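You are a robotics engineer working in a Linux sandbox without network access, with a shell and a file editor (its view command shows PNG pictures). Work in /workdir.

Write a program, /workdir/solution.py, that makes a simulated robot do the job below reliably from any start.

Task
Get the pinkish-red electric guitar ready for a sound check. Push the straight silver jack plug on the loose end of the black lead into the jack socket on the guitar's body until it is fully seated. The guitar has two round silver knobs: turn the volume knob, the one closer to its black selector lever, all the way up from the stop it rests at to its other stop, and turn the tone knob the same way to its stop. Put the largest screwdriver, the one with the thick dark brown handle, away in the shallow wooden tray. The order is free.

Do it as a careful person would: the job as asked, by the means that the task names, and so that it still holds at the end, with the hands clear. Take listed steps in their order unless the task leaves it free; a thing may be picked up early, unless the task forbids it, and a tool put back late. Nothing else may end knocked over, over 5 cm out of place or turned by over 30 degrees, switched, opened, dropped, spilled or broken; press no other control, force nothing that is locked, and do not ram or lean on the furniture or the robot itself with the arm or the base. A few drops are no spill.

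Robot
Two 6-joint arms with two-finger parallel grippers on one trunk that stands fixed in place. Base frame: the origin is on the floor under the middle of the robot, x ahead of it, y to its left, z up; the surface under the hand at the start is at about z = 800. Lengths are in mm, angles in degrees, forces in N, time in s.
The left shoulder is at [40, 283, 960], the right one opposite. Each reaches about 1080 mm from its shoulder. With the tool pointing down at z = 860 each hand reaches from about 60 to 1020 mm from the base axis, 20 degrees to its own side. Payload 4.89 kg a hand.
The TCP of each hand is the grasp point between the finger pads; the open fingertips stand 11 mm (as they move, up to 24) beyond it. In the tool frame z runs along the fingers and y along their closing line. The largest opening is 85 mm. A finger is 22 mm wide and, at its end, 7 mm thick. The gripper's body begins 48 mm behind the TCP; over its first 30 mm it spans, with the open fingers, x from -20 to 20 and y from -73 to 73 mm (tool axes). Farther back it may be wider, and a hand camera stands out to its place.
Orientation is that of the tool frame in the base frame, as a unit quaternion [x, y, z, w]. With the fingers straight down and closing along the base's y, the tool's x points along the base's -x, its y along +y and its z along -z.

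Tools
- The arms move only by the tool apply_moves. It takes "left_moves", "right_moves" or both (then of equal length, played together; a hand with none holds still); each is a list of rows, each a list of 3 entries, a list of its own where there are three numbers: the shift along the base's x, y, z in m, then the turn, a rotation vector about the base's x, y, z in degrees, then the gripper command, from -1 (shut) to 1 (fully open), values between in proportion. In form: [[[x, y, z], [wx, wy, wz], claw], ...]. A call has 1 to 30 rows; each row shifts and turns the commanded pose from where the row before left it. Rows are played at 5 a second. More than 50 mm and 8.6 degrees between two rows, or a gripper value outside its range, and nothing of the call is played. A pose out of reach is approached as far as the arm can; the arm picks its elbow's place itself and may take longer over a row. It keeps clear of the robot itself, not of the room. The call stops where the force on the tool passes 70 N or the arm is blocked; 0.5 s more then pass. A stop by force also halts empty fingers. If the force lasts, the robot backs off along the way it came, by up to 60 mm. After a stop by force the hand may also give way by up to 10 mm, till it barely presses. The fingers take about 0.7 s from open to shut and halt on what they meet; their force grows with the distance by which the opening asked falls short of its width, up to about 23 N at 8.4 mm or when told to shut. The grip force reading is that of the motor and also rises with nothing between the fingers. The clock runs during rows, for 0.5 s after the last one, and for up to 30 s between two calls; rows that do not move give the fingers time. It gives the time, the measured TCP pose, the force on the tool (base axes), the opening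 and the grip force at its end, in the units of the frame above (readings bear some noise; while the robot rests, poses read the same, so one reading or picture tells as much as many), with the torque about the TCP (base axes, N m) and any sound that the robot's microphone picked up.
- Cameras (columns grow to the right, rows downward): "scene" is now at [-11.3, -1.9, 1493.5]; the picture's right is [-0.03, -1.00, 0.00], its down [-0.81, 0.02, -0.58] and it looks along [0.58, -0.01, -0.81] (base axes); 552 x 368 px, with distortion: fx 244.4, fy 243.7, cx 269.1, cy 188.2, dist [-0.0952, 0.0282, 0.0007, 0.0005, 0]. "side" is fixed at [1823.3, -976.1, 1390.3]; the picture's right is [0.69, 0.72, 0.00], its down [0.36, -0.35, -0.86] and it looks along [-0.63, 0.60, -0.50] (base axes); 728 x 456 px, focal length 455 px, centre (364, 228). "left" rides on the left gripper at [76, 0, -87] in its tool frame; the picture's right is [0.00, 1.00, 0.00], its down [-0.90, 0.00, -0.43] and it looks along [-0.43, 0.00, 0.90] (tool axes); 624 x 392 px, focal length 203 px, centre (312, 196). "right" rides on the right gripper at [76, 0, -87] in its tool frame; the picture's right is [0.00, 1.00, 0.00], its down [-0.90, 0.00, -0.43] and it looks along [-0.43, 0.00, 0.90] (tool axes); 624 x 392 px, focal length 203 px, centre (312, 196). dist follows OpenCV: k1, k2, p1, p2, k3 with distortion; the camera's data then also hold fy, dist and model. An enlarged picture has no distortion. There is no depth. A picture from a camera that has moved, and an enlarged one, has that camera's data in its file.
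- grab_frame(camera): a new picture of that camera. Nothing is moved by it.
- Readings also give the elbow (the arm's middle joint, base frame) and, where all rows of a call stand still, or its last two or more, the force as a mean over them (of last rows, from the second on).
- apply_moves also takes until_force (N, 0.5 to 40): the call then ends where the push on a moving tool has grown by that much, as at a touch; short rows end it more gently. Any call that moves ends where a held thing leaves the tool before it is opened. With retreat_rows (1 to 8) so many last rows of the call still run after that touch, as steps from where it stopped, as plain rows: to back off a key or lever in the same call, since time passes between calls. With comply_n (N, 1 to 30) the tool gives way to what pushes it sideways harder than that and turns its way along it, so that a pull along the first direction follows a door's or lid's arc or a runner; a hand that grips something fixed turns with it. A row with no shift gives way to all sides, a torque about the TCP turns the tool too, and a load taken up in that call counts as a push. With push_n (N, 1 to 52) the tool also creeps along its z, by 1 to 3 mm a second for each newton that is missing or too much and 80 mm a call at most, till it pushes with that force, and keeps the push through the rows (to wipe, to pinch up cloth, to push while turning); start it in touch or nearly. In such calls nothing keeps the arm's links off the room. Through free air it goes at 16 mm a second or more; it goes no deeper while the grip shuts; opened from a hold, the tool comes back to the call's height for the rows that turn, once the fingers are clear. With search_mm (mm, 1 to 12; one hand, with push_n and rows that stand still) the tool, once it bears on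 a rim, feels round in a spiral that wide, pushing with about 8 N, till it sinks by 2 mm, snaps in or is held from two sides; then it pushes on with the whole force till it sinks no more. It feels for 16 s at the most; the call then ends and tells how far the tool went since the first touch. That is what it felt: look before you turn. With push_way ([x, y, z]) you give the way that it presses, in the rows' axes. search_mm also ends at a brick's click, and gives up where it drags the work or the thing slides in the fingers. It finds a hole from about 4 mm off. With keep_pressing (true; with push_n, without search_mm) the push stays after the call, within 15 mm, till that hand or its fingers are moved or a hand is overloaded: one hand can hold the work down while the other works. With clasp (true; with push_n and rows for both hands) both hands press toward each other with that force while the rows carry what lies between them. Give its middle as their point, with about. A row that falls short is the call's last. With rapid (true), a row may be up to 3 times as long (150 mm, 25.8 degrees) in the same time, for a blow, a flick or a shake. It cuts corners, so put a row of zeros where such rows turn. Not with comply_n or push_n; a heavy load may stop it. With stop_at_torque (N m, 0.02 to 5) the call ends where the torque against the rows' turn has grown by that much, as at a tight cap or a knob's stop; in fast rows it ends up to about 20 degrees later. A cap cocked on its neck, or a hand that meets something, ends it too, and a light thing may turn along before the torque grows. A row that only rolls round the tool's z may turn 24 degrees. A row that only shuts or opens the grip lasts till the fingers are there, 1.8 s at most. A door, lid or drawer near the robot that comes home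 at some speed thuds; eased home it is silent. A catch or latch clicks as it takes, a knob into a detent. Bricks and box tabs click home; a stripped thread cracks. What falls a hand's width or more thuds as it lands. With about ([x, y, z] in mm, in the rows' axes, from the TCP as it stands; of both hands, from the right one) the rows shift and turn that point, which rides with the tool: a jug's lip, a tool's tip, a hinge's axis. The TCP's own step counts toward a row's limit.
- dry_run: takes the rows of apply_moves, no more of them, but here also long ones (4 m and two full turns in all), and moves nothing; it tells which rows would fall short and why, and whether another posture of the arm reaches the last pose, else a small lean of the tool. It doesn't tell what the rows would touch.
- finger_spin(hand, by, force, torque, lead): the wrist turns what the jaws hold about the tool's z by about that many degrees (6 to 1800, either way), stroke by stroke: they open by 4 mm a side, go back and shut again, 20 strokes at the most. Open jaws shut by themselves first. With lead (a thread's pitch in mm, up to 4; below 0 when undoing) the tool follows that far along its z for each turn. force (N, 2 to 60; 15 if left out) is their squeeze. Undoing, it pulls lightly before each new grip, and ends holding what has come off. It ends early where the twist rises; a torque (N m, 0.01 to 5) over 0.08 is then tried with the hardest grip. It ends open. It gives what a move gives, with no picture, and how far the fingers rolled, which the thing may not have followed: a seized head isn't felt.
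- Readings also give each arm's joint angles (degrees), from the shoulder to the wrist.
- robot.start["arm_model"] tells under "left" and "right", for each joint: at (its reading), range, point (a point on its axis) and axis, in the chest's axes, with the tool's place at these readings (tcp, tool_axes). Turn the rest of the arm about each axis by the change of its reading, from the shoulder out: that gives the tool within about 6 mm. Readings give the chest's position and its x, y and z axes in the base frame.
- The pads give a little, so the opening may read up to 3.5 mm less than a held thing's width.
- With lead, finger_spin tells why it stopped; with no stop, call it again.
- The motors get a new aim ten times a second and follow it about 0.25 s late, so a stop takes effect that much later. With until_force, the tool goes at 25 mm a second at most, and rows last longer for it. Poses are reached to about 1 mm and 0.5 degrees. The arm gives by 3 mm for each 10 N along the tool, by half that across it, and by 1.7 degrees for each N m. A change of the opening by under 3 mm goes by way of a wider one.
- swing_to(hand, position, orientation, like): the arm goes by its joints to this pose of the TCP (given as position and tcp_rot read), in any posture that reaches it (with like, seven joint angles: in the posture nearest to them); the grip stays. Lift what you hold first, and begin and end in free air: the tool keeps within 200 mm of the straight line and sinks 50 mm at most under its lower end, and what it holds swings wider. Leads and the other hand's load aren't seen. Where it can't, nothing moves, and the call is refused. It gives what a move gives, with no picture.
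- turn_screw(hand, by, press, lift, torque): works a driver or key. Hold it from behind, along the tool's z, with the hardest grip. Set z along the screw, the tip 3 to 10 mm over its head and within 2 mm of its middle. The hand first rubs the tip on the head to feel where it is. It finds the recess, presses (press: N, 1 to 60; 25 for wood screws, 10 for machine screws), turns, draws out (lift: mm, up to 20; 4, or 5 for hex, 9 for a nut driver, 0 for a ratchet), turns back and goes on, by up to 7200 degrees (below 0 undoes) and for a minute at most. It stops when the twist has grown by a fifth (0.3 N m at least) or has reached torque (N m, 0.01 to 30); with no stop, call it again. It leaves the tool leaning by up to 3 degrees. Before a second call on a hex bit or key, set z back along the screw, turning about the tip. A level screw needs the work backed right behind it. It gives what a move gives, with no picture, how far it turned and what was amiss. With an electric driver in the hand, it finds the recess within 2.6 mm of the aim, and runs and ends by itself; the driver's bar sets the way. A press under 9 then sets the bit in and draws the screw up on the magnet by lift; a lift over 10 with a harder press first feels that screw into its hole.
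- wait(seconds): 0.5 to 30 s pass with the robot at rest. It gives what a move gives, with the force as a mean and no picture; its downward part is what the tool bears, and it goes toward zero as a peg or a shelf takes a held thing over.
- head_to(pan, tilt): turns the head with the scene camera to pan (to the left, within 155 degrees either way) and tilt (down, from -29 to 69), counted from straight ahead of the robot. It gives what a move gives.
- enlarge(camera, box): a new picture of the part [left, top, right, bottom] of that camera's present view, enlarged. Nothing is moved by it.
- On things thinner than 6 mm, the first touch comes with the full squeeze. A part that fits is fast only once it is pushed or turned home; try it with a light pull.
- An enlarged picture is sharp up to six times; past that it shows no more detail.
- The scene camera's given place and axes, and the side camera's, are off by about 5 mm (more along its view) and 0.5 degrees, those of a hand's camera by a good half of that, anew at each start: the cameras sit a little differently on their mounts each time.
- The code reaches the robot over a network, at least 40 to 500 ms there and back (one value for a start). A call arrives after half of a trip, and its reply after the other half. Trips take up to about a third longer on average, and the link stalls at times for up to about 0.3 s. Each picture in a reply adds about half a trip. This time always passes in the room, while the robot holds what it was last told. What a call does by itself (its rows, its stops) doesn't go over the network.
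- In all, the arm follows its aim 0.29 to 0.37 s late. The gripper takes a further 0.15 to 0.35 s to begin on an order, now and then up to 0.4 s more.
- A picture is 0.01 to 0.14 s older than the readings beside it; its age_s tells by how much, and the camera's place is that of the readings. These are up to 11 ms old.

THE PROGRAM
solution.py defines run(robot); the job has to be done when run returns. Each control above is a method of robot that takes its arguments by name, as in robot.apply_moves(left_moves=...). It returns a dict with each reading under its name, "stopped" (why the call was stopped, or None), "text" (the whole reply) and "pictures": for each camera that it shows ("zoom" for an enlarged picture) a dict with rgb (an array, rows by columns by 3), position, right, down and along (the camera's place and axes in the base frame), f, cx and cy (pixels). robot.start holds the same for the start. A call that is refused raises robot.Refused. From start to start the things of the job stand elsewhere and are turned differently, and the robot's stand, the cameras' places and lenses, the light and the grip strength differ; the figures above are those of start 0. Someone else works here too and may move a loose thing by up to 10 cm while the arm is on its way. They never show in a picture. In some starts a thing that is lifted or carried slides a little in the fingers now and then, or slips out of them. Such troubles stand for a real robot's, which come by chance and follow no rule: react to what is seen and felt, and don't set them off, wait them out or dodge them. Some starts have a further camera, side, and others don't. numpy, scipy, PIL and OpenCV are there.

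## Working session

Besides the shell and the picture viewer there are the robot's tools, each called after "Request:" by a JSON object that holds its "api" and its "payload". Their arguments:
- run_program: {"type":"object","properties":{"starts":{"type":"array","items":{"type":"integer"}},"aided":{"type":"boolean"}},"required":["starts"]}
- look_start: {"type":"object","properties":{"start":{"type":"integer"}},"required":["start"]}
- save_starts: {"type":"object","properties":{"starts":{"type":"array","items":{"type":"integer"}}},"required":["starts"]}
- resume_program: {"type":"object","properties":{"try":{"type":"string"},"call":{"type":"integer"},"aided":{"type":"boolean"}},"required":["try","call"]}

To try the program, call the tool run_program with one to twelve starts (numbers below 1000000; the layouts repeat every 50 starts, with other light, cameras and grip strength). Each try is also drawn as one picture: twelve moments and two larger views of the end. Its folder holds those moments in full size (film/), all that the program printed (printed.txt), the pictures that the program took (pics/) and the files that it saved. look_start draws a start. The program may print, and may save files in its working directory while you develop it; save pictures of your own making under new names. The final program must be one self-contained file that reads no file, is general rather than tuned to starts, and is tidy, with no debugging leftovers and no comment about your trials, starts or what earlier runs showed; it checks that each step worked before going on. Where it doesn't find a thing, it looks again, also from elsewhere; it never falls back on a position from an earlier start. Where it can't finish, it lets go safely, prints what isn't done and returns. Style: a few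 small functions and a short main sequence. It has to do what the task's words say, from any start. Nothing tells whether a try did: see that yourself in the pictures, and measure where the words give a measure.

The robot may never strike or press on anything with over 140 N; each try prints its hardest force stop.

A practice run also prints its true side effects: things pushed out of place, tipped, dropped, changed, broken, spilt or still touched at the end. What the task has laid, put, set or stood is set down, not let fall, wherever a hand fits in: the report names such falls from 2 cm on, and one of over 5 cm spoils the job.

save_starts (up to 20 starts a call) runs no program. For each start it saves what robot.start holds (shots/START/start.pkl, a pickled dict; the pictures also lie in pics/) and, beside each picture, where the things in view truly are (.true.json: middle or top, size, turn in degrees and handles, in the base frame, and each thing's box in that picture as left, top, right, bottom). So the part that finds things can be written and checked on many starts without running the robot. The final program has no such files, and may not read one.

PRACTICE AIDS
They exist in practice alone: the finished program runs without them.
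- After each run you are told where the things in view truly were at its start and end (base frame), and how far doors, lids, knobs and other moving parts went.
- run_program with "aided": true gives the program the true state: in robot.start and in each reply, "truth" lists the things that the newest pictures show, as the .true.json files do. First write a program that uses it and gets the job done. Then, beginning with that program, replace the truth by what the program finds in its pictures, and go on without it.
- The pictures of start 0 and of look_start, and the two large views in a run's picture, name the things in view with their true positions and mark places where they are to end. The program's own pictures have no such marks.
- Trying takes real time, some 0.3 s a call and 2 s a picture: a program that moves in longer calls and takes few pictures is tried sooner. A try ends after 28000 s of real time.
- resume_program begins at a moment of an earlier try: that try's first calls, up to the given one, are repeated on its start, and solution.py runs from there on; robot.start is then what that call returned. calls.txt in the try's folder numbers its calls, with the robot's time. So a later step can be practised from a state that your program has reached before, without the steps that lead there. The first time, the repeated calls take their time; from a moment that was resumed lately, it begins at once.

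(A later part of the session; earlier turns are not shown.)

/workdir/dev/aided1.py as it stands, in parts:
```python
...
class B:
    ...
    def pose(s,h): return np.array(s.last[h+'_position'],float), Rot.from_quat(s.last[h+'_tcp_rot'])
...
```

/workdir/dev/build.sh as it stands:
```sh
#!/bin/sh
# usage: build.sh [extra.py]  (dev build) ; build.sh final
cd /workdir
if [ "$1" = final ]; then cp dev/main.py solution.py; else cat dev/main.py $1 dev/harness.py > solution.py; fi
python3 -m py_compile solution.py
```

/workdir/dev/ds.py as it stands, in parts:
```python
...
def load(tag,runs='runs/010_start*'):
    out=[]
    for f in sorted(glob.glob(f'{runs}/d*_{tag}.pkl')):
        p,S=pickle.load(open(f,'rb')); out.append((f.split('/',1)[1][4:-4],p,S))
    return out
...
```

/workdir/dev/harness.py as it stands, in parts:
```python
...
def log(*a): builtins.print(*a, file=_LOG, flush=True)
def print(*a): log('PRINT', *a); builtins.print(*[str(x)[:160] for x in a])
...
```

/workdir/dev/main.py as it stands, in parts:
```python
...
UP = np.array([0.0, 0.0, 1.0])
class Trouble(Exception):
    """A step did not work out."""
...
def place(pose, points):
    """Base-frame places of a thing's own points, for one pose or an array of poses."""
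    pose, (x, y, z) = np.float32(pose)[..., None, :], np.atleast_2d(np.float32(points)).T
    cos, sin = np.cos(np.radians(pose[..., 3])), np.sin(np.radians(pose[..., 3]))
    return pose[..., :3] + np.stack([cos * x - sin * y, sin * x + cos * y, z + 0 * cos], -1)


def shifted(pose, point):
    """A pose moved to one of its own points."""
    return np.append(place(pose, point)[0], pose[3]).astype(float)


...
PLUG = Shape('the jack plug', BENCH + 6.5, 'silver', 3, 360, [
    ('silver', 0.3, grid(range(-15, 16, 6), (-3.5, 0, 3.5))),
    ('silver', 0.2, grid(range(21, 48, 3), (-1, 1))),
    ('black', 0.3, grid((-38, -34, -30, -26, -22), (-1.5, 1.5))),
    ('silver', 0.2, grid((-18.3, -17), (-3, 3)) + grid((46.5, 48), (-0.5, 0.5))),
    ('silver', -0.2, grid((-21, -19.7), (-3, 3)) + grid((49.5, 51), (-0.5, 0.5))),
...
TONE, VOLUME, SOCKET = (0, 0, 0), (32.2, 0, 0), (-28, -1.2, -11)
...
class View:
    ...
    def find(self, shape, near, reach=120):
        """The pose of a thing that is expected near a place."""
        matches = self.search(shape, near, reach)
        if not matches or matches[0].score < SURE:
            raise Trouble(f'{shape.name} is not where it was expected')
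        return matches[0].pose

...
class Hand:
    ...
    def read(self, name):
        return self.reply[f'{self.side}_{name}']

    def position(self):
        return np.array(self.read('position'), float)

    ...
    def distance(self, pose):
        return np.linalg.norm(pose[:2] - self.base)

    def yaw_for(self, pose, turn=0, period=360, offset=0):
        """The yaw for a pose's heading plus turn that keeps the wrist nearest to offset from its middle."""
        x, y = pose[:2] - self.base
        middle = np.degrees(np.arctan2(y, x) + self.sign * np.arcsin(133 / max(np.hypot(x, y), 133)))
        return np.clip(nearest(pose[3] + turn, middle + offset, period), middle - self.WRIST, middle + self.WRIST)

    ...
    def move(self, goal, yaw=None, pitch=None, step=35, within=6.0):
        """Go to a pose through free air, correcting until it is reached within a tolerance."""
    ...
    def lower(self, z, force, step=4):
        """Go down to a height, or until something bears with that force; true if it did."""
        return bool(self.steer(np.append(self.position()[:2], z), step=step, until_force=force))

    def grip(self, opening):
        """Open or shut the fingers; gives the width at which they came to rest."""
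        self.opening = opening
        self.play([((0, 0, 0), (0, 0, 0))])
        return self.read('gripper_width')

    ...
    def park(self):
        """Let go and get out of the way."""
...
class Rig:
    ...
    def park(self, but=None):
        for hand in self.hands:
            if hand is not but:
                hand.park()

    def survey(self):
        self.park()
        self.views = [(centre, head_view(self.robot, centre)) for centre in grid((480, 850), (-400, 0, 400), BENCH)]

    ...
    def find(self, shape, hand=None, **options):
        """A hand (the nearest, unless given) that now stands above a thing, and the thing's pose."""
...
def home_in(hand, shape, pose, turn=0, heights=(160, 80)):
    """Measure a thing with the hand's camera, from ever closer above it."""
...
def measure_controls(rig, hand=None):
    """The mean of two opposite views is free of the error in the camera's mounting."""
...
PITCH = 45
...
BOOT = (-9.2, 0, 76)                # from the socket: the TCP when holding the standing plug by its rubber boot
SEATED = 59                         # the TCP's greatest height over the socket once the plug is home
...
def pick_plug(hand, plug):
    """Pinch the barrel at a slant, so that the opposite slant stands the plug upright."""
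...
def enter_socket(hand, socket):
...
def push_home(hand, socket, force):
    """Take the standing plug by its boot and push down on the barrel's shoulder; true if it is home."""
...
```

```bash
cd /workdir; show(){ grep -v search $1 | sed 's/ sd:[^ ]*//; s/ tray:[^ ]*//' | cut -c1-215; }; show runs/014_start50/log.txt | awk '/pick_plug/{f=1} f{print} /PRINT/{if(f)exit}'; echo; show runs/014_start50/log.txt | grep -A2 -B1 "stroke<turn\|pointer" | grep "stroke<turn\|pointer\|grip<"
```

```text
158 r move<pick_plug t361 [667.5,-352.5,882.6] F[0.1,0.7,0.3] Mz-0.01 w30.6/0.1 
159 r move<pick_plug t362 [671.7,-351.3,845.5] F[0.0,-0.1,1.2] Mz0.0 w30.6/0.0 
161 r lower<pick_plug t365 [670.7,-351.7,824.2] F[-0.5,0.1,1.1] Mz0.03 w30.6/0.1  stopped in row 8 (right hand): the force on the tool changed by as much as was asked; the 
162 r grip<pick_plug t366 [670.1,-351.0,824.6] F[0.3,-0.4,2.4] Mz-0.01 w12.8/30.7  plug:[652,-351,807]/-90/90 v298 t294
163 r move<pick_plug t368 [672.0,-352.9,883.2] F[0.2,-0.6,-0.5] Mz-0.02 w12.8/31.2  plug:[654,-353,865]/-90/90 v298 t294
164 r move<pick_plug t370 [669.0,-351.4,1016.0] F[0.6,-0.6,-1.0] Mz0.03 w12.8/31.0  plug:[669,-351,990]/-90/45 v298 t294
165 r move<enter_socket t374 [729.1,-22.5,1013.3] F[-0.9,-0.4,-0.5] Mz0.01 w12.8/30.4  plug:[747,-22,995]/-89/1 v298 t294
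166 r move<probe t376 [730.3,-19.7,915.6] F[-1.1,1.1,-0.6] Mz0.0 w12.8/31.1  plug:[748,-20,897]/-89/1 v298 t294
167 r move<probe t377 [731.0,-21.9,914.4] F[0.2,0.0,0.0] Mz-0.01 w12.8/30.8  plug:[749,-21,896]/-89/1 v298 t294
168 r probe<enter_socket t380 [730.6,-22.3,904.0] F[1.0,-0.2,0.5] Mz-0.01 w12.8/30.6  plug:[749,-22,886]/-89/0 v298 t294 stopped in row 11 (right hand): the force on the tool changed by as much as was asked; the
169 r move<rise t381 [730.6,-22.1,916.4] F[0.1,0.2,-0.8] Mz-0.02 w12.8/30.8  plug:[749,-22,898]/-89/1 v298 t294
170 r move<probe t382 [732.6,-21.0,915.3] F[-0.6,-0.5,-0.8] Mz0.02 w12.8/30.9  plug:[751,-21,897]/-89/1 v298 t294
171 r probe<enter_socket t386 [732.9,-21.4,904.0] F[0.4,0.1,1.7] Mz0.0 w12.8/30.6  plug:[751,-21,886]/-89/1 v298 t294 stopped in row 12 (right hand): the force on the tool changed by as much as was asked; the
172 r move<rise t387 [733.2,-22.1,916.6] F[0.7,-0.2,-0.4] Mz0.01 w12.8/31.0  plug:[752,-22,898]/-89/1 v298 t294
173 r move<probe t388 [727.6,-20.1,914.4] F[0.0,-0.6,0.2] Mz-0.05 w12.8/30.5  plug:[746,-20,896]/-89/1 v298 t294
174 r move<probe t389 [726.2,-21.1,914.2] F[-0.3,-0.2,-1.0] Mz0.02 w12.8/31.0  plug:[744,-21,896]/-89/1 v298 t294
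175 r move<probe t390 [727.7,-21.4,915.1] F[0.5,-0.8,-0.5] Mz0.02 w12.8/31.1  plug:[746,-21,897]/-89/1 v298 t294
176 r probe<enter_socket t394 [727.5,-21.8,893.0] F[0.8,-0.1,-1.1] Mz0.01 w12.8/30.9  plug:[746,-21,875]/-90/2 v298 t294 stopped in row 18 (right hand): the force on the tool changed by as much as was asked; the
177 r probe<enter_socket t397 [727.0,-21.1,887.5] F[0.1,0.0,0.3] Mz0.0 w12.8/30.6  plug:[745,-21,870]/-90/1 v298 t294 stopped in row 9 (right hand): the force on the tool changed by as much as was asked; the 
178 r grip<push_home t398 [727.0,-21.1,887.6] F[0.2,0.8,0.3] Mz-0.01 w20.4/0.1  plug:[745,-21,870]/-89/1 v298 t294
179 r move<push_home t400 [736.7,-20.6,924.4] F[0.0,0.3,0.4] Mz-0.04 w20.4/0.0 
180 r grip<push_home t401 [736.7,-20.6,924.5] F[-0.7,0.2,-0.7] Mz-0.01 w9.4/31.4 
181 r lower<push_home t404 [736.3,-21.0,906.8] F[0.4,-0.6,19.5] Mz0.01 w10.1/30.2  plug:[745,-21,856]/-88/1 v298 t294 heard: snap
182 r grip<push_home t406 [736.9,-20.8,906.5] F[-0.6,-0.6,0.4] Mz0.01 w20.8/0.2 
183 r move<push_home t407 [736.1,-21.1,911.9] F[-0.2,0.2,0.4] Mz0.03 w20.8/0.1 
184 r move<push_home t409 [737.1,-21.3,922.4] F[-1.3,0.8,-6.7] Mz0.02 w20.3/0.1  plug:[745,-21,856]/-88/2 v298 t294
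185 r move<push_home t410 [737.3,-21.2,924.0] F[-1.9,1.7,-9.7] Mz0.0 w20.3/0.0  plug:[745,-21,856]/-87/2 v298 t294
186 r grip<push_home t412 [737.2,-21.2,924.8] F[-0.4,0.5,-3.0] Mz0.0 w5.2/31.2  plug:[745,-21,856]/-85/2 v298 t294
PRINT While plugging the lead in: the plug does not stand in the socket

   pointer 88.0
   pointer 88.0
66 r grip<stroke t159 [799.2,-49.5,876.2] F[-0.7,-0.4,0.2] Mz-0.02 w18.8/15.1 
67 r stroke<turn_to_stop t165 [797.3,-48.5,876.3] F[-6.4,-1.2,-0.5] Mz0.0 w18.5/14.6  plug:[652,-350,806]/-90/90 v166 t150
68 r grip<stroke t167 [797.3,-48.5,876.3] F[-0.2,-0.2,0.3] Mz-0.01 w24.4/0.0  plug:[652,-350,806]/-90/90 v167 t150
   pointer 286.0
76 r grip<stroke t182 [798.8,-49.3,875.5] F[-0.1,-1.0,0.7] Mz0.01 w18.8/15.4  plug:[652,-350,806]/-90/90 v166 t150
77 r stroke<turn_to_stop t188 [799.5,-48.6,875.3] F[0.7,0.3,0.2] Mz0.0 w18.8/15.6  plug:[652,-350,806]/-90/90 v295 t150 stopped in row 23 (right hand): the torque grew by the amount asked; the commanded pose is
78 r grip<stroke t189 [799.5,-48.7,875.3] F[-0.8,0.2,0.2] Mz-0.03 w23.4/0.1  plug:[652,-350,806]/-90/90 v294 t150
   pointer 152.0
86 r grip<stroke t205 [798.8,-49.9,875.8] F[-2.8,-2.0,-0.1] Mz0.01 w18.7/15.5 
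87 r stroke<turn_to_stop t208 [798.1,-49.6,876.1] F[1.5,0.4,0.3] Mz-0.03 w18.7/14.4  plug:[652,-350,806]/-90/90 v298 t150 stopped in row 5 (right hand): the torque grew by the amount asked; the commanded pose is 
88 r grip<stroke t209 [798.1,-49.7,876.1] F[-1.0,-0.5,0.3] Mz0.0 w23.5/0.0 
   pointer 150.0
   pointer 302.0
97 r grip<stroke t224 [770.9,-33.3,876.7] F[0.3,-1.1,0.1] Mz0.04 w18.7/14.6 
98 r stroke<turn_to_stop t229 [770.6,-33.1,876.8] F[0.5,-2.9,-0.1] Mz0.07 w18.7/15.2  plug:[652,-350,806]/-90/90 v298 t300
99 r grip<stroke t231 [770.1,-32.0,876.5] F[0.7,1.0,-0.7] Mz-0.01 w23.8/0.1 
   pointer 146.0
107 r grip<stroke t248 [770.2,-33.4,876.0] F[-0.8,-0.8,0.4] Mz0.04 w18.6/15.4 
108 r stroke<turn_to_stop t249 [769.8,-33.2,876.1] F[-0.8,1.1,1.0] Mz0.0 w18.6/16.2  plug:[652,-350,806]/-90/90 v298 t295 stopped in row 2 (right hand): the torque grew by the amount asked; the commanded pose is 
109 r grip<stroke t250 [769.9,-33.2,876.1] F[0.2,-1.5,-0.3] Mz0.0 w23.8/0.0  plug:[652,-350,806]/-90/90 v298 t294
   pointer 150.0
   pointer 150.0
121 r grip<stroke t268 [798.0,-49.3,875.4] F[-4.1,-2.6,-0.3] Mz-0.01 w19.1/15.5 
122 r stroke<turn_to_stop t270 [798.9,-50.0,875.9] F[0.5,-0.4,0.2] Mz0.0 w19.1/15.1  stopped in row 5 (right hand): the torque grew by the amount asked; the commanded pose is 
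123 r grip<stroke t271 [798.9,-50.0,875.9] F[0.5,0.7,0.2] Mz0.03 w24.7/0.0 
   pointer 150.0
```

```bash
cd /workdir; show(){ grep -v search $1 | sed 's/ sd:[^ ]*//; s/ tray:[^ ]*//' | cut -c1-235; }; show runs/014_start20/log.txt | awk '/pick_plug/{f=1} f{print} /PRINT/{if(f)exit}'; show runs/014_start20/log.txt | grep -B9 "cannot reach" | head -14; for s in 57 59 54 68 20; do show runs/014_start$s/log.txt | grep "probe\|push_home" | cut -c1-150| sed 's/stopped.*//'; echo; done
```

```text
171 r move<pick_plug t360 [570.0,-401.2,884.6] F[-0.5,0.2,0.4] Mz0.02 w29.9/0.0 
172 r move<pick_plug t362 [569.2,-400.5,845.9] F[0.4,0.0,0.0] Mz0.02 w29.9/0.1 
174 r lower<pick_plug t364 [570.2,-401.2,824.3] F[-0.7,0.2,1.2] Mz-0.02 w29.9/0.0  stopped in row 8 (right hand): the force on the tool changed by as much as was asked; the 
175 r grip<pick_plug t366 [570.3,-401.2,824.8] F[-0.4,-0.6,1.7] Mz-0.01 w12.9/33.4  plug:[552,-401,806]/-89/90 v294 t298
176 r move<pick_plug t367 [569.8,-402.4,884.7] F[-0.2,0.4,-0.4] Mz0.0 w12.9/0.1  plug:[547,-399,807]/-89/90 v294 t298
177 r move<pick_plug t368 [569.5,-403.8,900.1] F[0.3,-1.4,-1.9] Mz-0.04 w0.1/25.9  stopped in row 3 (right hand): the held thing left the tool; the commanded pose is now the
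PRINT While plugging the lead in: stopped in row 3 (right hand): the held thing left the tool; the commanded pose is now the measured one
606 r move<travel t1236 [479.8,-149.0,1079.5] F[0.3,0.2,-0.4] Mz0.01 w85.1/0.0  stops so far: 1
608 r move<travel t1246 [479.3,-478.7,1082.8] F[0.3,-0.5,0.3] Mz0.01 w85.1/0.1  plug:[645,-72,859]/-67/1 v294 t298 stops so far: 1
609 r move<travel t1247 [479.9,-480.4,1079.6] F[-0.3,0.1,0.3] Mz0.04 w85.1/0.1  stops so far: 1
611 r move<travel t1257 [660.1,-178.0,1078.7] F[0.4,0.0,-0.2] Mz0.0 w85.1/0.0  stops so far: 1
612 r move<travel t1258 [660.4,-178.0,1078.5] F[-0.6,0.0,-1.0] Mz-0.05 w85.1/0.1  stops so far: 1
613 r move<travel t1259 [660.7,-176.5,1077.4] F[0.1,-0.2,-1.0] Mz0.0 w85.1/0.1  stops so far: 1
614 r move<travel t1260 [660.9,-175.5,1077.2] F[0.1,-0.4,0.4] Mz-0.03 w85.1/0.0  stops so far: 1
615 r move<travel t1261 [660.9,-175.6,1077.3] F[-0.6,0.3,-0.7] Mz-0.02 w85.1/0.1  stops so far: 1
616 r move<travel t1262 [661.0,-174.3,1077.0] F[-0.2,1.2,-0.3] Mz0.02 w85.1/0.0  stops so far: 1
PRINT While plugging the lead in: the right hand cannot reach [ 680. -150. 1080.]
617 r move<travel t1265 [508.5,-474.8,1093.0] F[-0.5,0.1,0.0] Mz0.0 w85.1/0.1  stops so far: 1
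618 r move<travel t1266 [507.2,-475.9,1092.9] F[-0.3,0.7,-0.5] Mz-0.01 w85.1/0.1  stops so far: 1
619 r move<travel t1267 [505.7,-477.6,1094.0] F[-0.2,0.1,-0.9] Mz0.02 w85.1/0.1  stops so far: 1
620 r move<travel t1268 [505.8,-477.6,1094.0] F[0.2,0.1,-0.7] Mz-0.01 w85.1/0.0  stops so far: 1
159 r move<probe t356 [629.5,-70.7,915.0] F[0.9,-0.4,-0.3] Mz0.01 w13.0/39.5  plug:[648,-70,897]/-89/0 v295 t294
160 r probe<enter_socket t359 [628.3,-70.7,901.9] F[0.2,0.1,-0.7] Mz0.03 w13.0/39.3  plug:[647,-71,884]/-89/1 v295 t294 
162 r move<probe t362 [633.0,-70.7,915.3] F[-0.1,0.1,-0.3] Mz0.02 w13.0/39.8  plug:[651,-71,897]/-89/1 v295 t294
163 r probe<enter_socket t364 [633.0,-70.8,904.1] F[-0.7,-0.9,1.2] Mz0.0 w13.0/39.4  plug:[651,-71,886]/-89/1 v295 t294 
165 r move<probe t367 [626.8,-71.6,915.5] F[0.4,0.4,0.6] Mz-0.01 w13.0/39.5  plug:[645,-71,897]/-89/1 v295 t294
166 r probe<enter_socket t371 [627.4,-71.2,892.7] F[-0.2,1.3,-3.0] Mz-0.03 w13.0/40.1  plug:[646,-71,874]/-89/2 v295 t294 
167 r probe<enter_socket t373 [626.9,-71.0,888.1] F[0.4,-0.1,-0.5] Mz0.01 w13.0/39.4  plug:[645,-71,870]/-89/2 v295 t294 
168 r grip<push_home t375 [627.0,-71.0,888.1] F[1.3,0.3,0.4] Mz-0.03 w21.6/0.1  plug:[645,-72,870]/-89/2 v295 t294
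169 r move<push_home t376 [636.7,-71.0,924.5] F[1.0,0.4,-0.2] Mz0.01 w21.6/0.0 
170 r grip<push_home t378 [636.7,-71.0,924.5] F[0.2,1.0,0.1] Mz0.01 w9.8/39.9  plug:[645,-71,870]/-88/1 v295 t294
171 r lower<push_home t381 [636.1,-71.0,910.6] F[-0.9,1.3,0.6] Mz0.04 w9.8/39.8  plug:[645,-71,856]/-88/1 v295 t294 heard: snap 
172 r grip<push_home t382 [636.2,-70.9,909.7] F[-0.5,0.0,0.0] Mz-0.01 w21.4/0.0 
173 r move<push_home t384 [636.0,-70.9,921.9] F[-1.6,1.5,-5.5] Mz0.02 w21.0/0.1 
174 r move<push_home t385 [637.1,-71.3,923.5] F[-1.0,1.2,-8.7] Mz0.03 w21.0/0.0  plug:[645,-72,856]/-87/2 v295 t294
175 r grip<push_home t387 [636.1,-71.4,924.7] F[-1.0,0.4,-3.0] Mz-0.02 w4.7/39.5  plug:[645,-71,856]/-86/1 v295 t294

194 r move<probe t438 [679.7,31.0,915.4] F[-0.4,0.2,-0.3] Mz0.01 w12.7/42.6  plug:[698,31,898]/-92/4 v296 t294
195 r move<probe t439 [677.7,29.9,914.3] F[1.1,-0.7,0.4] Mz-0.01 w12.7/43.0  plug:[696,30,897]/-92/3 v296 t294
196 r probe<enter_socket t444 [678.0,29.1,893.0] F[-0.5,-0.9,-0.1] Mz0.01 w12.7/42.8  plug:[696,29,876]/-92/2 v296 t294 
197 r probe<enter_socket t446 [678.6,29.2,887.1] F[0.2,-0.1,-0.4] Mz0.02 w12.7/43.1  plug:[697,29,870]/-92/3 v296 t294 
198 r grip<push_home t448 [678.6,29.2,887.1] F[0.9,-0.2,0.3] Mz0.0 w21.2/0.1  plug:[696,28,870]/-90/2 v296 t294
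199 r move<push_home t449 [684.4,29.4,924.9] F[0.0,-0.2,0.7] Mz-0.02 w21.2/0.2 
200 r grip<push_home t451 [684.3,29.5,924.8] F[-0.3,-0.5,-0.3] Mz0.01 w8.7/43.2  plug:[696,30,870]/-90/1 v296 t294
201 r lower<push_home t454 [684.2,30.4,910.7] F[-0.9,-1.9,2.2] Mz0.0 w8.7/42.4  plug:[695,30,856]/-90/2 v296 t294 heard: snap 
202 r grip<push_home t455 [684.5,29.1,909.7] F[0.6,-0.3,-0.2] Mz0.01 w20.6/0.1  plug:[695,30,856]/-90/1 v296 t294
203 r move<push_home t456 [685.7,31.2,922.8] F[-1.2,0.4,-4.6] Mz0.01 w20.6/0.1  plug:[695,30,856]/-90/2 v296 t294
204 r move<push_home t458 [685.0,29.8,924.2] F[-0.5,1.1,-5.5] Mz-0.01 w20.6/0.1  plug:[695,29,856]/-89/2 v296 t294
205 r grip<push_home t460 [684.8,29.7,924.7] F[-0.2,0.4,-2.7] Mz-0.02 w4.6/42.8  plug:[695,29,856]/-87/1 v296 t294

185 r move<probe t416 [679.6,-22.3,916.4] F[-0.4,0.0,-0.1] Mz-0.03 w12.5/43.8  plug:[697,-22,902]/-82/4 v295 t294
186 r move<probe t418 [678.2,-21.8,914.1] F[0.0,-0.3,-0.4] Mz-0.01 w12.5/43.8  plug:[696,-22,900]/-81/4 v295 t294
187 r probe<enter_socket t422 [678.6,-21.8,889.5] F[1.4,0.3,-0.5] Mz0.02 w12.5/44.2  plug:[696,-21,875]/-80/3 v295 t294 
188 r probe<enter_socket t424 [678.4,-21.9,884.8] F[0.3,-0.8,5.5] Mz0.01 w12.5/43.9  plug:[696,-21,871]/-80/3 v295 t294
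190 r move<probe t427 [681.3,-22.4,913.7] F[0.2,-0.4,-0.3] Mz-0.01 w12.5/43.6  plug:[699,-22,899]/-79/3 v295 t294
191 r move<probe t428 [680.8,-21.7,914.8] F[-0.7,0.7,0.1] Mz-0.02 w12.5/43.5  plug:[699,-21,901]/-79/3 v295 t294
192 r probe<enter_socket t433 [680.7,-21.4,889.0] F[0.9,-0.2,-1.6] Mz-0.03 w12.5/44.1  plug:[698,-21,875]/-77/6 v295 t294 
193 r probe<enter_socket t435 [681.2,-21.6,884.7] F[-2.2,1.1,4.7] Mz0.02 w12.5/43.8  plug:[699,-21,870]/-77/7 v295 t294
195 r move<probe t438 [676.7,-21.6,914.4] F[0.4,0.6,-0.1] Mz-0.02 w12.5/43.8  plug:[694,-21,900]/-77/7 v295 t294
196 r probe<enter_socket t441 [677.1,-21.6,899.9] F[0.4,-0.8,1.4] Mz0.01 w12.5/44.0  plug:[695,-21,885]/-77/6 v295 t294 
198 r move<probe t444 [678.8,-19.3,915.4] F[-0.4,0.2,-1.4] Mz0.03 w12.5/43.5  plug:[696,-19,901]/-77/6 v295 t294
199 r probe<enter_socket t448 [679.6,-20.0,896.3] F[0.5,-0.6,-0.4] Mz0.01 w12.4/44.1  plug:[697,-20,882]/-76/6 v295 t294 
200 r probe<enter_socket t451 [679.2,-20.1,884.6] F[1.1,-3.9,4.5] Mz-0.04 w12.9/43.4  plug:[697,-20,871]/-77/4 v295 t294
202 r move<probe t454 [678.5,-24.6,913.4] F[0.5,0.0,-0.5] Mz0.01 w12.8/43.9  plug:[696,-24,899]/-76/4 v295 t294
203 r move<probe t455 [679.5,-24.4,915.3] F[0.3,-0.1,-0.2] Mz0.02 w12.8/43.4  plug:[697,-24,901]/-76/4 v295 t294
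204 r probe<enter_socket t459 [679.5,-23.4,896.7] F[0.7,1.6,-0.7] Mz0.01 w12.7/43.7  plug:[697,-23,882]/-76/4 v295 t294 
205 r probe<enter_socket t462 [678.2,-22.8,884.5] F[0.1,0.1,1.3] Mz0.0 w12.7/43.9  plug:[696,-22,871]/-75/3 v295 t294 
206 r grip<push_home t464 [678.2,-22.8,884.5] F[-0.2,0.5,-1.1] Mz0.04 w21.2/0.0 
207 r move<push_home t466 [685.2,-21.3,923.7] F[0.7,-0.2,-0.4] Mz0.01 w21.2/0.0 
208 r grip<push_home t467 [685.2,-21.3,923.8] F[-0.1,0.4,-1.0] Mz0.02 w9.2/43.2  plug:[696,-21,871]/-76/2 v295 t294
209 r lower<push_home t470 [685.2,-22.4,908.4] F[-1.9,1.0,21.4] Mz0.02 w9.2/43.9  plug:[696,-21,856]/-76/4 v295 t294 heard: snap
210 r grip<push_home t472 [685.5,-22.1,908.2] F[-0.1,0.5,0.6] Mz-0.01 w21.2/0.1  plug:[695,-21,856]/-76/2 v295 t294
211 r move<push_home t474 [684.5,-21.7,911.2] F[0.0,-0.1,0.4] Mz0.01 w21.2/0.0 
212 r move<push_home t475 [684.5,-20.5,923.2] F[-0.7,1.1,-2.6] Mz0.01 w21.2/0.1  plug:[695,-21,856]/-76/1 v295 t294
213 r grip<push_home t477 [685.1,-20.5,924.2] F[-0.7,0.5,-0.5] Mz-0.02 w4.7/43.5  plug:[695,-21,856]/-75/1 v295 t294

159 r move<probe t348 [627.3,29.0,914.3] F[0.3,0.3,-0.7] Mz0.0 w13.0/37.9  plug:[646,29,896]/-87/1 v294 t294
160 r move<probe t349 [629.1,28.2,914.8] F[0.7,-0.4,-0.2] Mz0.02 w13.0/37.9  plug:[647,29,897]/-87/1 v294 t294
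161 r probe<enter_socket t353 [628.2,28.6,893.6] F[0.7,0.7,0.0] Mz0.04 w13.0/37.6  plug:[646,29,876]/-88/3 v294 t294 
162 r probe<enter_socket t356 [627.7,28.7,887.3] F[-0.9,0.1,-0.5] Mz0.0 w13.0/37.7  plug:[646,29,869]/-88/2 v294 t294 
163 r grip<push_home t357 [627.7,28.7,887.3] F[-1.2,0.0,-0.3] Mz-0.02 w21.2/0.0  plug:[646,29,869]/-87/2 v294 t294
164 r move<push_home t358 [634.8,28.4,924.4] F[-0.7,0.5,0.2] Mz0.02 w21.2/0.0 
165 r grip<push_home t360 [634.8,28.3,924.3] F[0.1,-0.3,1.6] Mz-0.05 w9.0/37.8 
166 r lower<push_home t362 [634.2,29.3,910.2] F[-1.9,-0.5,25.6] Mz-0.02 w9.0/37.9  plug:[645,30,856]/-87/2 v294 t294 heard: snap
167 r grip<push_home t364 [634.9,29.5,910.3] F[-0.6,-0.7,0.0] Mz-0.06 w21.0/0.1  plug:[645,29,856]/-87/1 v294 t294
168 r move<push_home t365 [633.8,27.8,910.1] F[1.0,-0.3,0.7] Mz-0.03 w21.0/0.0 
169 r move<push_home t366 [635.3,28.8,922.4] F[-0.7,0.0,-3.0] Mz0.01 w20.6/0.0 
170 r move<push_home t367 [634.7,28.5,924.1] F[-1.1,1.3,-6.5] Mz-0.01 w20.6/0.1  plug:[645,29,856]/-87/2 v294 t294
171 r grip<push_home t370 [634.5,28.5,924.6] F[-1.1,1.8,0.5] Mz0.0 w5.3/37.8  plug:[645,29,856]/-85/1 v294 t294

217 r move<probe t466 [629.1,-73.2,914.2] F[-0.2,-0.6,-0.2] Mz0.02 w12.6/34.1  plug:[647,-73,896]/-79/7 v294 t298
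218 r move<probe t467 [628.4,-72.2,914.1] F[0.2,-0.3,0.5] Mz0.0 w12.6/34.0  plug:[646,-72,896]/-80/7 v294 t298
219 r probe<enter_socket t472 [628.8,-71.7,888.8] F[-0.6,0.5,0.9] Mz0.02 w12.6/33.5  plug:[647,-71,871]/-78/4 v294 t298 
220 r probe<enter_socket t474 [628.3,-71.8,887.7] F[0.8,0.1,-0.6] Mz0.02 w12.6/33.9  plug:[647,-72,870]/-78/4 v294 t298 
221 r grip<push_home t475 [628.3,-71.9,888.6] F[0.2,0.9,-0.3] Mz-0.02 w21.3/0.1  plug:[645,-72,870]/-77/1 v294 t298
222 r move<push_home t477 [634.6,-72.2,924.2] F[-1.1,0.4,-0.4] Mz0.0 w21.3/0.0 
223 r grip<push_home t478 [634.6,-72.1,924.4] F[-0.7,1.1,-0.3] Mz0.0 w9.1/33.5 
224 r lower<push_home t481 [634.0,-71.6,907.5] F[-3.5,-0.9,23.1] Mz-0.09 w9.7/33.3  plug:[645,-71,856]/-76/2 v294 t298 heard: snap
225 r grip<push_home t483 [633.5,-71.8,907.4] F[0.7,0.9,-0.8] Mz0.01 w21.3/0.1  plug:[645,-71,856]/-76/1 v294 t298
226 r move<push_home t484 [637.0,-72.6,912.7] F[0.1,-0.9,0.2] Mz-0.05 w21.3/0.2 
227 r move<push_home t485 [634.2,-70.8,923.5] F[-0.3,-0.2,-1.9] Mz0.03 w20.6/0.0 
228 r grip<push_home t487 [634.2,-70.6,923.9] F[-0.5,-0.3,0.6] Mz0.0 w5.1/33.5  plug:[644,-71,856]/-75/1 v294 t298
```

```bash
cd /workdir; show(){ grep -v search $1 | sed 's/ sd:[^ ]*//; s/ tray:[^ ]*//' | cut -c1-215; }; show runs/014_start20/log.txt | grep -n -B4 -A3 "stops so far" | head -14;  show runs/014_start20/log.txt | sed -n '/^59[0-9] /,/^63[0-9] /p' | cut -c1-130; sed -n '600,615p' runs/014_start20/calls.txt | cut -c1-200; echo; show runs/014_start68/log.txt | grep stroke | cut -c1-130 | grep "grip<\|stroke<"
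```

```text
338-528 r move<travel t1089 [253.0,-301.1,1062.2] F[-0.2,0.0,0.5] Mz0.01 w85.1/0.0 
339-529 r move<travel t1090 [253.4,-300.2,1063.5] F[0.2,-0.5,-0.1] Mz0.0 w85.1/0.0 
340-531 r move<travel t1095 [176.3,-352.1,1184.9] F[-0.1,-0.7,-0.1] Mz-0.02 w85.1/0.1 
341-532 r move<travel t1096 [176.3,-352.3,1186.2] F[-0.3,-0.1,-0.5] Mz0.0 w85.1/0.1 
342:533 r move<travel t1097 [176.4,-352.4,1186.1] F[0.6,0.0,-0.4] Mz0.02 w85.1/0.1  stops so far: 1 stopped in row 1 (right hand): the arm was blocked (arm near the robot's body); the comman
343:534 r move<travel t1100 [480.9,-150.0,1079.3] F[0.0,0.2,0.4] Mz0.05 w85.1/0.1  plug:[645,-72,859]/-67/1 v294 t298 stops so far: 1
344:535 r move<travel t1101 [480.0,-151.2,1081.4] F[-1.0,-0.1,0.2] Mz-0.01 w85.1/0.0  stops so far: 1
345:537 r move<travel t1105 [479.1,-478.8,1081.4] F[-0.3,-0.1,0.1] Mz0.02 w85.1/0.1  plug:[645,-72,859]/-67/1 v294 t298 stops so far: 1
346:538 r move<travel t1106 [480.2,-480.8,1079.3] F[-0.6,-0.4,0.0] Mz0.01 w85.1/0.0  stops so far: 1
347:540 r move<travel t1111 [681.6,-149.7,1081.4] F[-0.8,-0.1,0.4] Mz-0.01 w85.1/0.0  stops so far: 1
348:541 r move<travel t1113 [679.1,-149.5,1079.1] F[0.0,0.2,-0.8] Mz0.03 w85.1/0.1  stops so far: 1
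349:543 r move<travel t1117 [680.9,-478.9,1076.5] F[-0.5,0.2,-0.6] Mz0.01 w85.1/0.1  stops so far: 1
350:544 r move<travel t1118 [679.4,-479.7,1081.8] F[0.3,-0.3,0.9] Mz-0.01 w85.1/0.0  stops so far: 1
351:546 r move<travel t1122 [847.3,-151.2,1080.6] F[-0.3,-0.4,0.5] Mz-0.01 w85.1/0.1  stops so far: 1
590 r move<travel t1208 [450.3,-600.0,1100.3] F[-0.6,-0.4,-0.2] Mz-0.01 w85.1/0.0  stops so far: 1
591 l move<travel t1212 [237.8,319.5,1066.0] F[-0.1,0.0,-1.2] Mz-0.01 w85.2/0.1  plug:[645,-72,859]/-67/1 v294 t298 stops so far: 
592 l move<travel t1213 [238.8,319.9,1066.0] F[-0.6,-0.5,-0.1] Mz-0.01 w85.2/0.0  stops so far: 1
594 l move<travel t1219 [829.2,302.9,1120.9] F[-0.4,0.7,0.2] Mz0.02 w85.2/0.1  plug:[645,-72,859]/-67/1 v294 t298 stops so far: 1
595 l move<travel t1220 [832.7,302.1,1120.2] F[0.2,-0.5,0.0] Mz0.0 w85.2/0.0  stops so far: 1
597 l move<travel t1223 [450.6,600.9,1098.0] F[0.3,0.4,0.2] Mz0.01 w85.2/0.1  stops so far: 1
598 l move<travel t1224 [450.2,599.4,1099.8] F[0.0,0.2,0.2] Mz0.01 w85.2/0.2  stops so far: 1
599 r move<travel t1227 [191.5,-442.9,1218.7] F[-0.3,-0.1,0.1] Mz-0.01 w85.1/0.1  stops so far: 1
600 r move<travel t1228 [191.3,-442.7,1218.9] F[-0.4,-0.4,-0.7] Mz-0.01 w85.1/0.0  stops so far: 1
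601 r move<travel t1229 [191.4,-441.7,1219.9] F[-1.0,-0.1,0.1] Mz0.03 w85.1/0.1  stops so far: 1
602 r move<travel t1230 [190.8,-441.0,1220.2] F[0.1,-0.6,0.4] Mz0.0 w85.1/0.1  stops so far: 1
603 r move<travel t1231 [190.7,-441.0,1220.2] F[-0.3,0.0,-0.3] Mz0.0 w85.1/0.0  stops so far: 1
604 r move<travel t1232 [190.8,-440.0,1220.0] F[-0.2,-0.7,0.2] Mz0.0 w85.1/0.2  stops so far: 1
605 r move<travel t1236 [480.6,-153.0,1080.8] F[0.4,0.2,-0.2] Mz0.03 w85.1/0.0  plug:[645,-72,859]/-67/1 v294 t298 stops so far: 1
606 r move<travel t1236 [479.8,-149.0,1079.5] F[0.3,0.2,-0.4] Mz0.01 w85.1/0.0  stops so far: 1
608 r move<travel t1246 [479.3,-478.7,1082.8] F[0.3,-0.5,0.3] Mz0.01 w85.1/0.1  plug:[645,-72,859]/-67/1 v294 t298 stops so far: 1
609 r move<travel t1247 [479.9,-480.4,1079.6] F[-0.3,0.1,0.3] Mz0.04 w85.1/0.1  stops so far: 1
611 r move<travel t1257 [660.1,-178.0,1078.7] F[0.4,0.0,-0.2] Mz0.0 w85.1/0.0  stops so far: 1
612 r move<travel t1258 [660.4,-178.0,1078.5] F[-0.6,0.0,-1.0] Mz-0.05 w85.1/0.1  stops so far: 1
613 r move<travel t1259 [660.7,-176.5,1077.4] F[0.1,-0.2,-1.0] Mz0.0 w85.1/0.1  stops so far: 1
614 r move<travel t1260 [660.9,-175.5,1077.2] F[0.1,-0.4,0.4] Mz-0.03 w85.1/0.0  stops so far: 1
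615 r move<travel t1261 [660.9,-175.6,1077.3] F[-0.6,0.3,-0.7] Mz-0.02 w85.1/0.1  stops so far: 1
616 r move<travel t1262 [661.0,-174.3,1077.0] F[-0.2,1.2,-0.3] Mz0.02 w85.1/0.0  stops so far: 1
PRINT While plugging the lead in: the right hand cannot reach [ 680. -150. 1080.]
617 r move<travel t1265 [508.5,-474.8,1093.0] F[-0.5,0.1,0.0] Mz0.0 w85.1/0.1  stops so far: 1
618 r move<travel t1266 [507.2,-475.9,1092.9] F[-0.3,0.7,-0.5] Mz-0.01 w85.1/0.1  stops so far: 1
619 r move<travel t1267 [505.7,-477.6,1094.0] F[-0.2,0.1,-0.9] Mz0.02 w85.1/0.1  stops so far: 1
620 r move<travel t1268 [505.8,-477.6,1094.0] F[0.2,0.1,-0.7] Mz-0.01 w85.1/0.0  stops so far: 1
621 r move<travel t1268 [504.6,-478.0,1093.9] F[0.1,-0.1,0.4] Mz-0.02 w85.1/0.1  stops so far: 1
622 r move<travel t1269 [504.0,-478.3,1093.9] F[0.3,-0.9,-0.7] Mz0.0 w85.1/0.1  stops so far: 1
PRINT While clearing the hands: the right hand cannot reach [ 450. -600. 1100.]
623 r move<travel t1270 [502.9,-478.9,1093.9] F[0.1,0.3,-0.5] Mz0.01 w85.1/0.0  stops so far: 1
624 r move<travel t1271 [501.9,-479.2,1094.1] F[0.8,0.8,-0.3] Mz0.03 w85.1/0.0  stops so far: 1
625 r move<travel t1272 [501.3,-480.1,1093.9] F[0.1,0.2,-0.7] Mz0.02 w85.1/0.0  stops so far: 1
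626 r move<travel t1273 [500.7,-480.9,1094.0] F[-0.2,-1.1,-0.1] Mz0.01 w85.1/0.1  stops so far: 1
627 r move<travel t1274 [500.7,-480.9,1094.0] F[-0.1,-0.2,0.6] Mz0.02 w85.1/0.0  stops so far: 1
628 r move<travel t1275 [499.6,-481.2,1093.9] F[-0.2,-0.4,0.5] Mz0.02 w85.1/0.0  stops so far: 1
PRINT While clearing the hands: the right hand cannot reach [ 450. -600. 1100.]
629 r move<travel t1276 [498.9,-481.7,1093.8] F[0.2,-0.2,0.2] Mz0.01 w85.1/0.0  stops so far: 1
630 r move<travel t1277 [498.6,-483.1,1093.9] F[0.1,0.4,-0.3] Mz-0.04 w85.1/0.1  stops so far: 1
600 1228.2 s apply_moves
601 1229.2 s apply_moves
602 1230.1 s apply_moves
603 1231.0 s apply_moves
604 1231.9 s apply_moves
605 1235.5 s apply_moves
606 1236.5 s apply_moves
607 1236.6 s grab_frame
608 1246.5 s apply_moves
609 1247.4 s apply_moves
610 1247.5 s grab_frame
611 1257.1 s apply_moves
612 1258.0 s apply_moves
613 1258.9 s apply_moves
614 1259.9 s apply_moves
615 1260.8 s apply_moves

65 l grip<stroke t152 [698.1,1.1,876.1] F[-3.6,-1.2,-0.4] Mz0.02 w18.9/22.3 
66 l stroke<turn_to_stop t158 [697.3,1.3,875.8] F[-3.4,-0.9,0.5] Mz-0.01 w18.9/22.0  plug:[552,-300,806]/-90/90 v160 t150
67 l grip<stroke t159 [698.2,1.7,875.8] F[0.1,-0.5,-0.2] Mz0.0 w23.6/0.1 
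74 l grip<stroke t173 [698.5,0.8,876.1] F[-0.4,-0.5,0.4] Mz0.0 w18.5/22.7 
75 l stroke<turn_to_stop t178 [698.2,1.3,876.1] F[-0.2,-0.1,0.2] Mz0.01 w18.8/18.5  plug:[552,-300,806]/-90/90 v292 t150 stopped i
76 l grip<stroke t180 [698.2,1.3,876.1] F[0.3,0.7,0.8] Mz-0.01 w23.6/0.0 
83 l grip<stroke t193 [697.9,1.3,875.5] F[-2.7,-0.6,0.0] Mz0.01 w18.8/22.7 
84 l stroke<turn_to_stop t195 [698.2,1.0,875.5] F[-1.0,-1.8,-0.1] Mz0.0 w18.4/21.5  plug:[552,-300,806]/-90/90 v294 t150 stopped i
85 l grip<stroke t196 [697.8,1.9,875.4] F[0.0,-0.4,-0.1] Mz0.0 w24.4/0.1 
94 l grip<stroke t209 [670.5,17.3,875.9] F[0.0,0.0,0.2] Mz-0.02 w18.8/22.6 
95 l stroke<turn_to_stop t214 [670.4,17.6,876.0] F[0.7,-0.2,-0.3] Mz0.01 w18.8/22.3  plug:[552,-300,806]/-90/90 v294 t293 stopped 
96 l grip<stroke t216 [669.4,17.0,875.9] F[0.1,-1.0,0.0] Mz0.01 w23.8/0.1 
103 l grip<stroke t229 [670.4,17.1,876.2] F[-3.6,-1.7,0.8] Mz0.0 w18.7/22.5 
104 l stroke<turn_to_stop t231 [670.6,16.7,876.3] F[0.5,-1.8,0.5] Mz-0.03 w18.6/22.0  plug:[552,-300,806]/-90/90 v294 t294 stopped
105 l grip<stroke t232 [670.6,16.7,876.3] F[0.6,-0.4,-0.7] Mz0.0 w24.4/0.1 
114 l grip<stroke t245 [698.2,1.0,875.6] F[0.4,-0.1,-1.2] Mz0.03 w18.5/22.7 
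115 l stroke<turn_to_stop t246 [698.8,0.6,875.7] F[-0.3,-1.2,-0.7] Mz0.01 w18.3/21.9  stopped in row 4 (left hand): the torque gre
116 l grip<stroke t248 [698.6,1.1,875.5] F[-0.5,-0.6,-0.6] Mz-0.01 w24.4/0.0 
```

View /workdir/runs/014_start20/film.png

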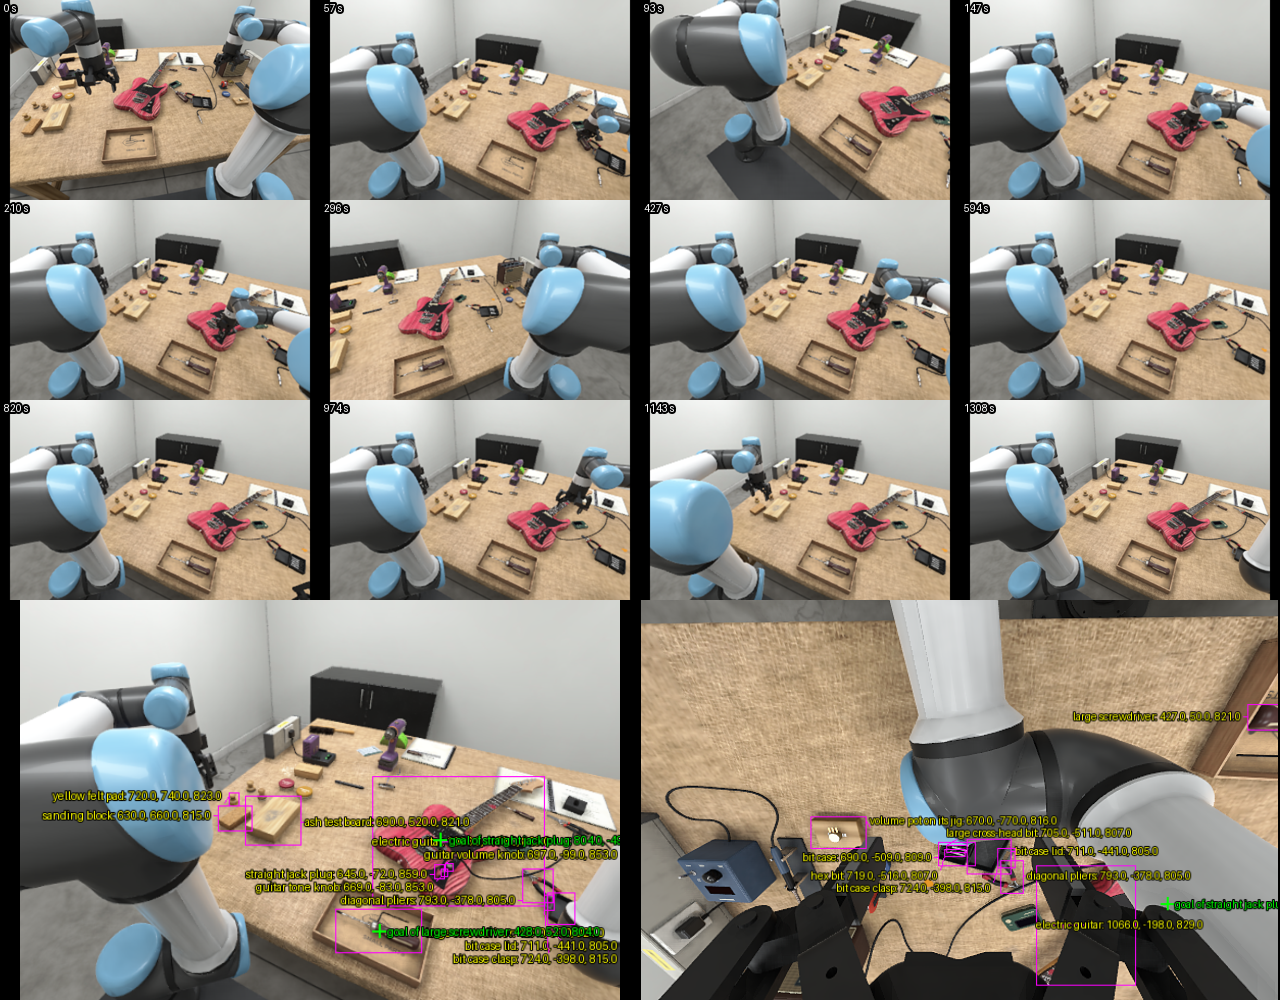

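```bash
cd /workdir; cat > dev/ed.py <<'E'
class Ed:
    def __init__(s,f='dev/main.py'): s.f=f; s.s=open(f).read()
    def rep(s,a,b,cnt=1):
        assert s.s.count(a)==cnt,(a,s.s.count(a)); s.s=s.s.replace(a,b)
    def between(s,a,b,new):
        i=s.s.index(a); j=s.s.index(b,i); s.s=s.s[:i]+new+s.s[j:]
    def save(s): open(s.f,'w').write(s.s)
E
python3 - <<'E'
import sys; sys.path.insert(0,'dev')
from ed import Ed
e=Ed()
e.rep('''        return sorted(matches, key=lambda match: -match.score)

''','''        return sorted((match for match in matches if match.pose[2] < shape.height + 70), key=lambda match: -match.score)

''')
e.rep('''        """Go to a pose, over the top of whatever lies on the bench."""
''','''        """Go to a pose, over the top of whatever lies on the bench."""
        if not 280 < self.distance(goal) < self.REACH + 60:
            raise Trouble(f'{np.round(goal[:3])} is outside the working space of the {self.side} hand')
''')
e.rep('''            if finder.distance(guess) < finder.REACH + 60:
                self.park(but=finder)
                with suppress(Trouble):
                    return finder, home_in(finder, shape, guess, **options)
''','''            self.park(but=finder)
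            with suppress(Trouble):
                return finder, home_in(finder, shape, guess, **options)
''')
e.rep('"""Turn a lightly held knob by an angle, or until its stop is felt."""','"""Turn a knob, held so lightly that the pads slide once it is at its stop."""')
e.rep('hand.grip(14)','hand.grip(14.5)')
e.rep(', yaw + turn, 0, stop_at_torque=0.1)',', yaw + turn, 0)')
e.between('SEATED = 59','def pinch_at','''SEATED = 64                         # that TCP's height over the socket is less than this once the plug is home
# Aims round the socket. The lead's pull leans the tip back towards the hand, so they lie mostly ahead.
AIMS = [(0.7, 0), (3.2, 0), (-1.8, 0), (5.7, 0), (1.5, 2.4), (1.5, -2.4), (8.2, 0)]


''')
e.rep('touch - 26 * UP','touch - 31 * UP')
e.between('def push_home','# ------','''def push_home(hand, socket):
    """Take the standing plug by its boot and push it down; true if it went home."""
    hand.grip(21)
    hand.move(place(socket, BOOT)[0], socket[3], -PITCH, step=10, within=1.5)
    if not 6.5 < hand.grip(0) < 11.5:
        return False
    for force in (26, 32, 38):
        bears = hand.lower(socket[2] + 40, force, step=3)
        deep = hand.position()[2] < socket[2] + SEATED and hand.read('gripper_width') < 12
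        if 'snap' in hand.reply['text'] or (bears and deep):
            return True
    return False


def leave_plug(hand, socket):
    """Draw back level before rising, as the lead hangs over the fingers."""
    hand.grip(25)
    hand.move(place(np.append(hand.position(), socket[3]), (-60, 0, 0))[0], step=15)


def plug_in(rig):
    rig.survey()
    hand, plug = rig.find(PLUG, turn=180, heights=(160,))
    socket = shifted(measure_controls(rig, hand)[1], SOCKET)
    socket[3] = hand.yaw_for(socket, 30)
    pick_plug(hand, home_in(hand, PLUG, plug, turn=180))
    enter_socket(hand, socket)
    seated = push_home(hand, socket)
    leave_plug(hand, socket)
    if not seated:
        raise Trouble('the plug did not go fully home')


''')
e.save()
E
dev/build.sh; cat > dev/show.sh <<'E'
#!/bin/sh
grep -v search $1/log.txt | sed 's/ tray:[^ ]*//; s/the force on the tool changed.*//; s/; the commanded.*//'
E
chmod +x dev/show.sh; python3 - <<'E'
import pickle,glob
for f in sorted(glob.glob('/workdir/runs/014_start68/d*.pkl'))[:70]:
    S=pickle.load(open(f,'rb'))[1]; g=S.get('guitar tone knob',{}).get('centre'); print(f[-26:-4].split('/')[-1][:9],g,end='; ')
E
```

```text
d006_head [670.0, 17.0, 853.0]; d008_head [670.0, 17.0, 853.0]; d010_head [670.0, 17.0, 853.0]; d012_head [670.0, 17.0, 853.0]; d014_head [670.0, 17.0, 853.0]; d016_head [670.0, 17.0, 853.0]; d019_home [670.0, 17.0, 853.0]; d021_home [670.0, 17.0, 853.0]; d023_stil [670.0, 17.0, 853.0]; d029_stow [670.0, 17.0, 853.0]; d031_stow [670.0, 17.0, 853.0]; d036_stow [670.0, 17.0, 853.0]; d040_head [670.0, 17.0, 853.0]; d042_head [670.0, 17.0, 853.0]; d044_head [670.0, 17.0, 853.0]; d046_head [670.0, 17.0, 853.0]; d048_head [670.0, 17.0, 853.0]; d050_head [670.0, 17.0, 853.0]; d053_home [670.0, 17.0, 853.0]; d055_cont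 [670.0, 17.0, 853.0]; d057_cont [670.0, 17.0, 853.0]; d059_cont [670.0, 17.0, 853.0]; d061_cont [670.0, 17.0, 853.0]; d070_cont [670.0, 17.0, 853.0]; d079_cont [670.0, 17.0, 853.0]; d088_cont [670.0, 17.0, 853.0]; d090_cont [670.0, 17.0, 853.0]; d099_cont [670.0, 17.0, 853.0]; d108_cont [670.0, 17.0, 853.0]; d110_cont [670.0, 17.0, 853.0]; d119_cont [670.0, 17.0, 853.0]; d124_head [670.0, 17.0, 853.0]; d126_head [670.0, 17.0, 853.0]; d128_head [670.0, 17.0, 853.0]; d130_head [670.0, 17.0, 853.0]; d132_head [670.0, 17.0, 853.0]; d134_head [670.0, 17.0, 853.0]; d137_home [670.0, 17.0, 853.0]; d140_home [670.0, 17.0, 853.0]; d142_cont [670.0, 17.0, 853.0]; d144_cont [670.0, 17.0, 853.0]; d148_home [670.0, 17.0, 853.0]; d150_home [670.0, 17.0, 853.0]; d153_stil [670.0, 17.0, 853.0]; d178_head [670.0, 15.0, 853.0]; d180_head [670.0, 15.0, 853.0]; d182_head [670.0, 15.0, 853.0]; d184_head [670.0, 15.0, 853.0]; d186_head [670.0, 15.0, 853.0]; d188_head [670.0, 15.0, 853.0]; d191_home [670.0, 15.0, 853.0]; d194_home [670.0, 15.0, 853.0]; d197_home [670.0, 15.0, 853.0]; d201_home [670.0, 15.0, 853.0]; d204_sigh [670.0, 15.0, 853.0]; d207_sigh [670.0, 15.0, 853.0]; d210_sigh [670.0, 15.0, 853.0]; d213_sigh [670.0, 15.0, 853.0]; d216_sigh [670.0, 15.0, 853.0]; d219_sigh [670.0, 15.0, 853.0]; d224_sigh [670.0, 15.0, 853.0]; d227_sigh [670.0, 15.0, 853.0]; d230_sigh [670.0, 15.0, 853.0]; d233_sigh [670.0, 15.0, 853.0]; d236_sigh [670.0, 15.0, 853.0]; d239_sigh [670.0, 15.0, 853.0]; d243_head [670.0, 15.0, 853.0]; d245_head [670.0, 15.0, 853.0]; d247_head [670.0, 15.0, 853.0]; d249_head [670.0, 15.0, 853.0]; 
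```

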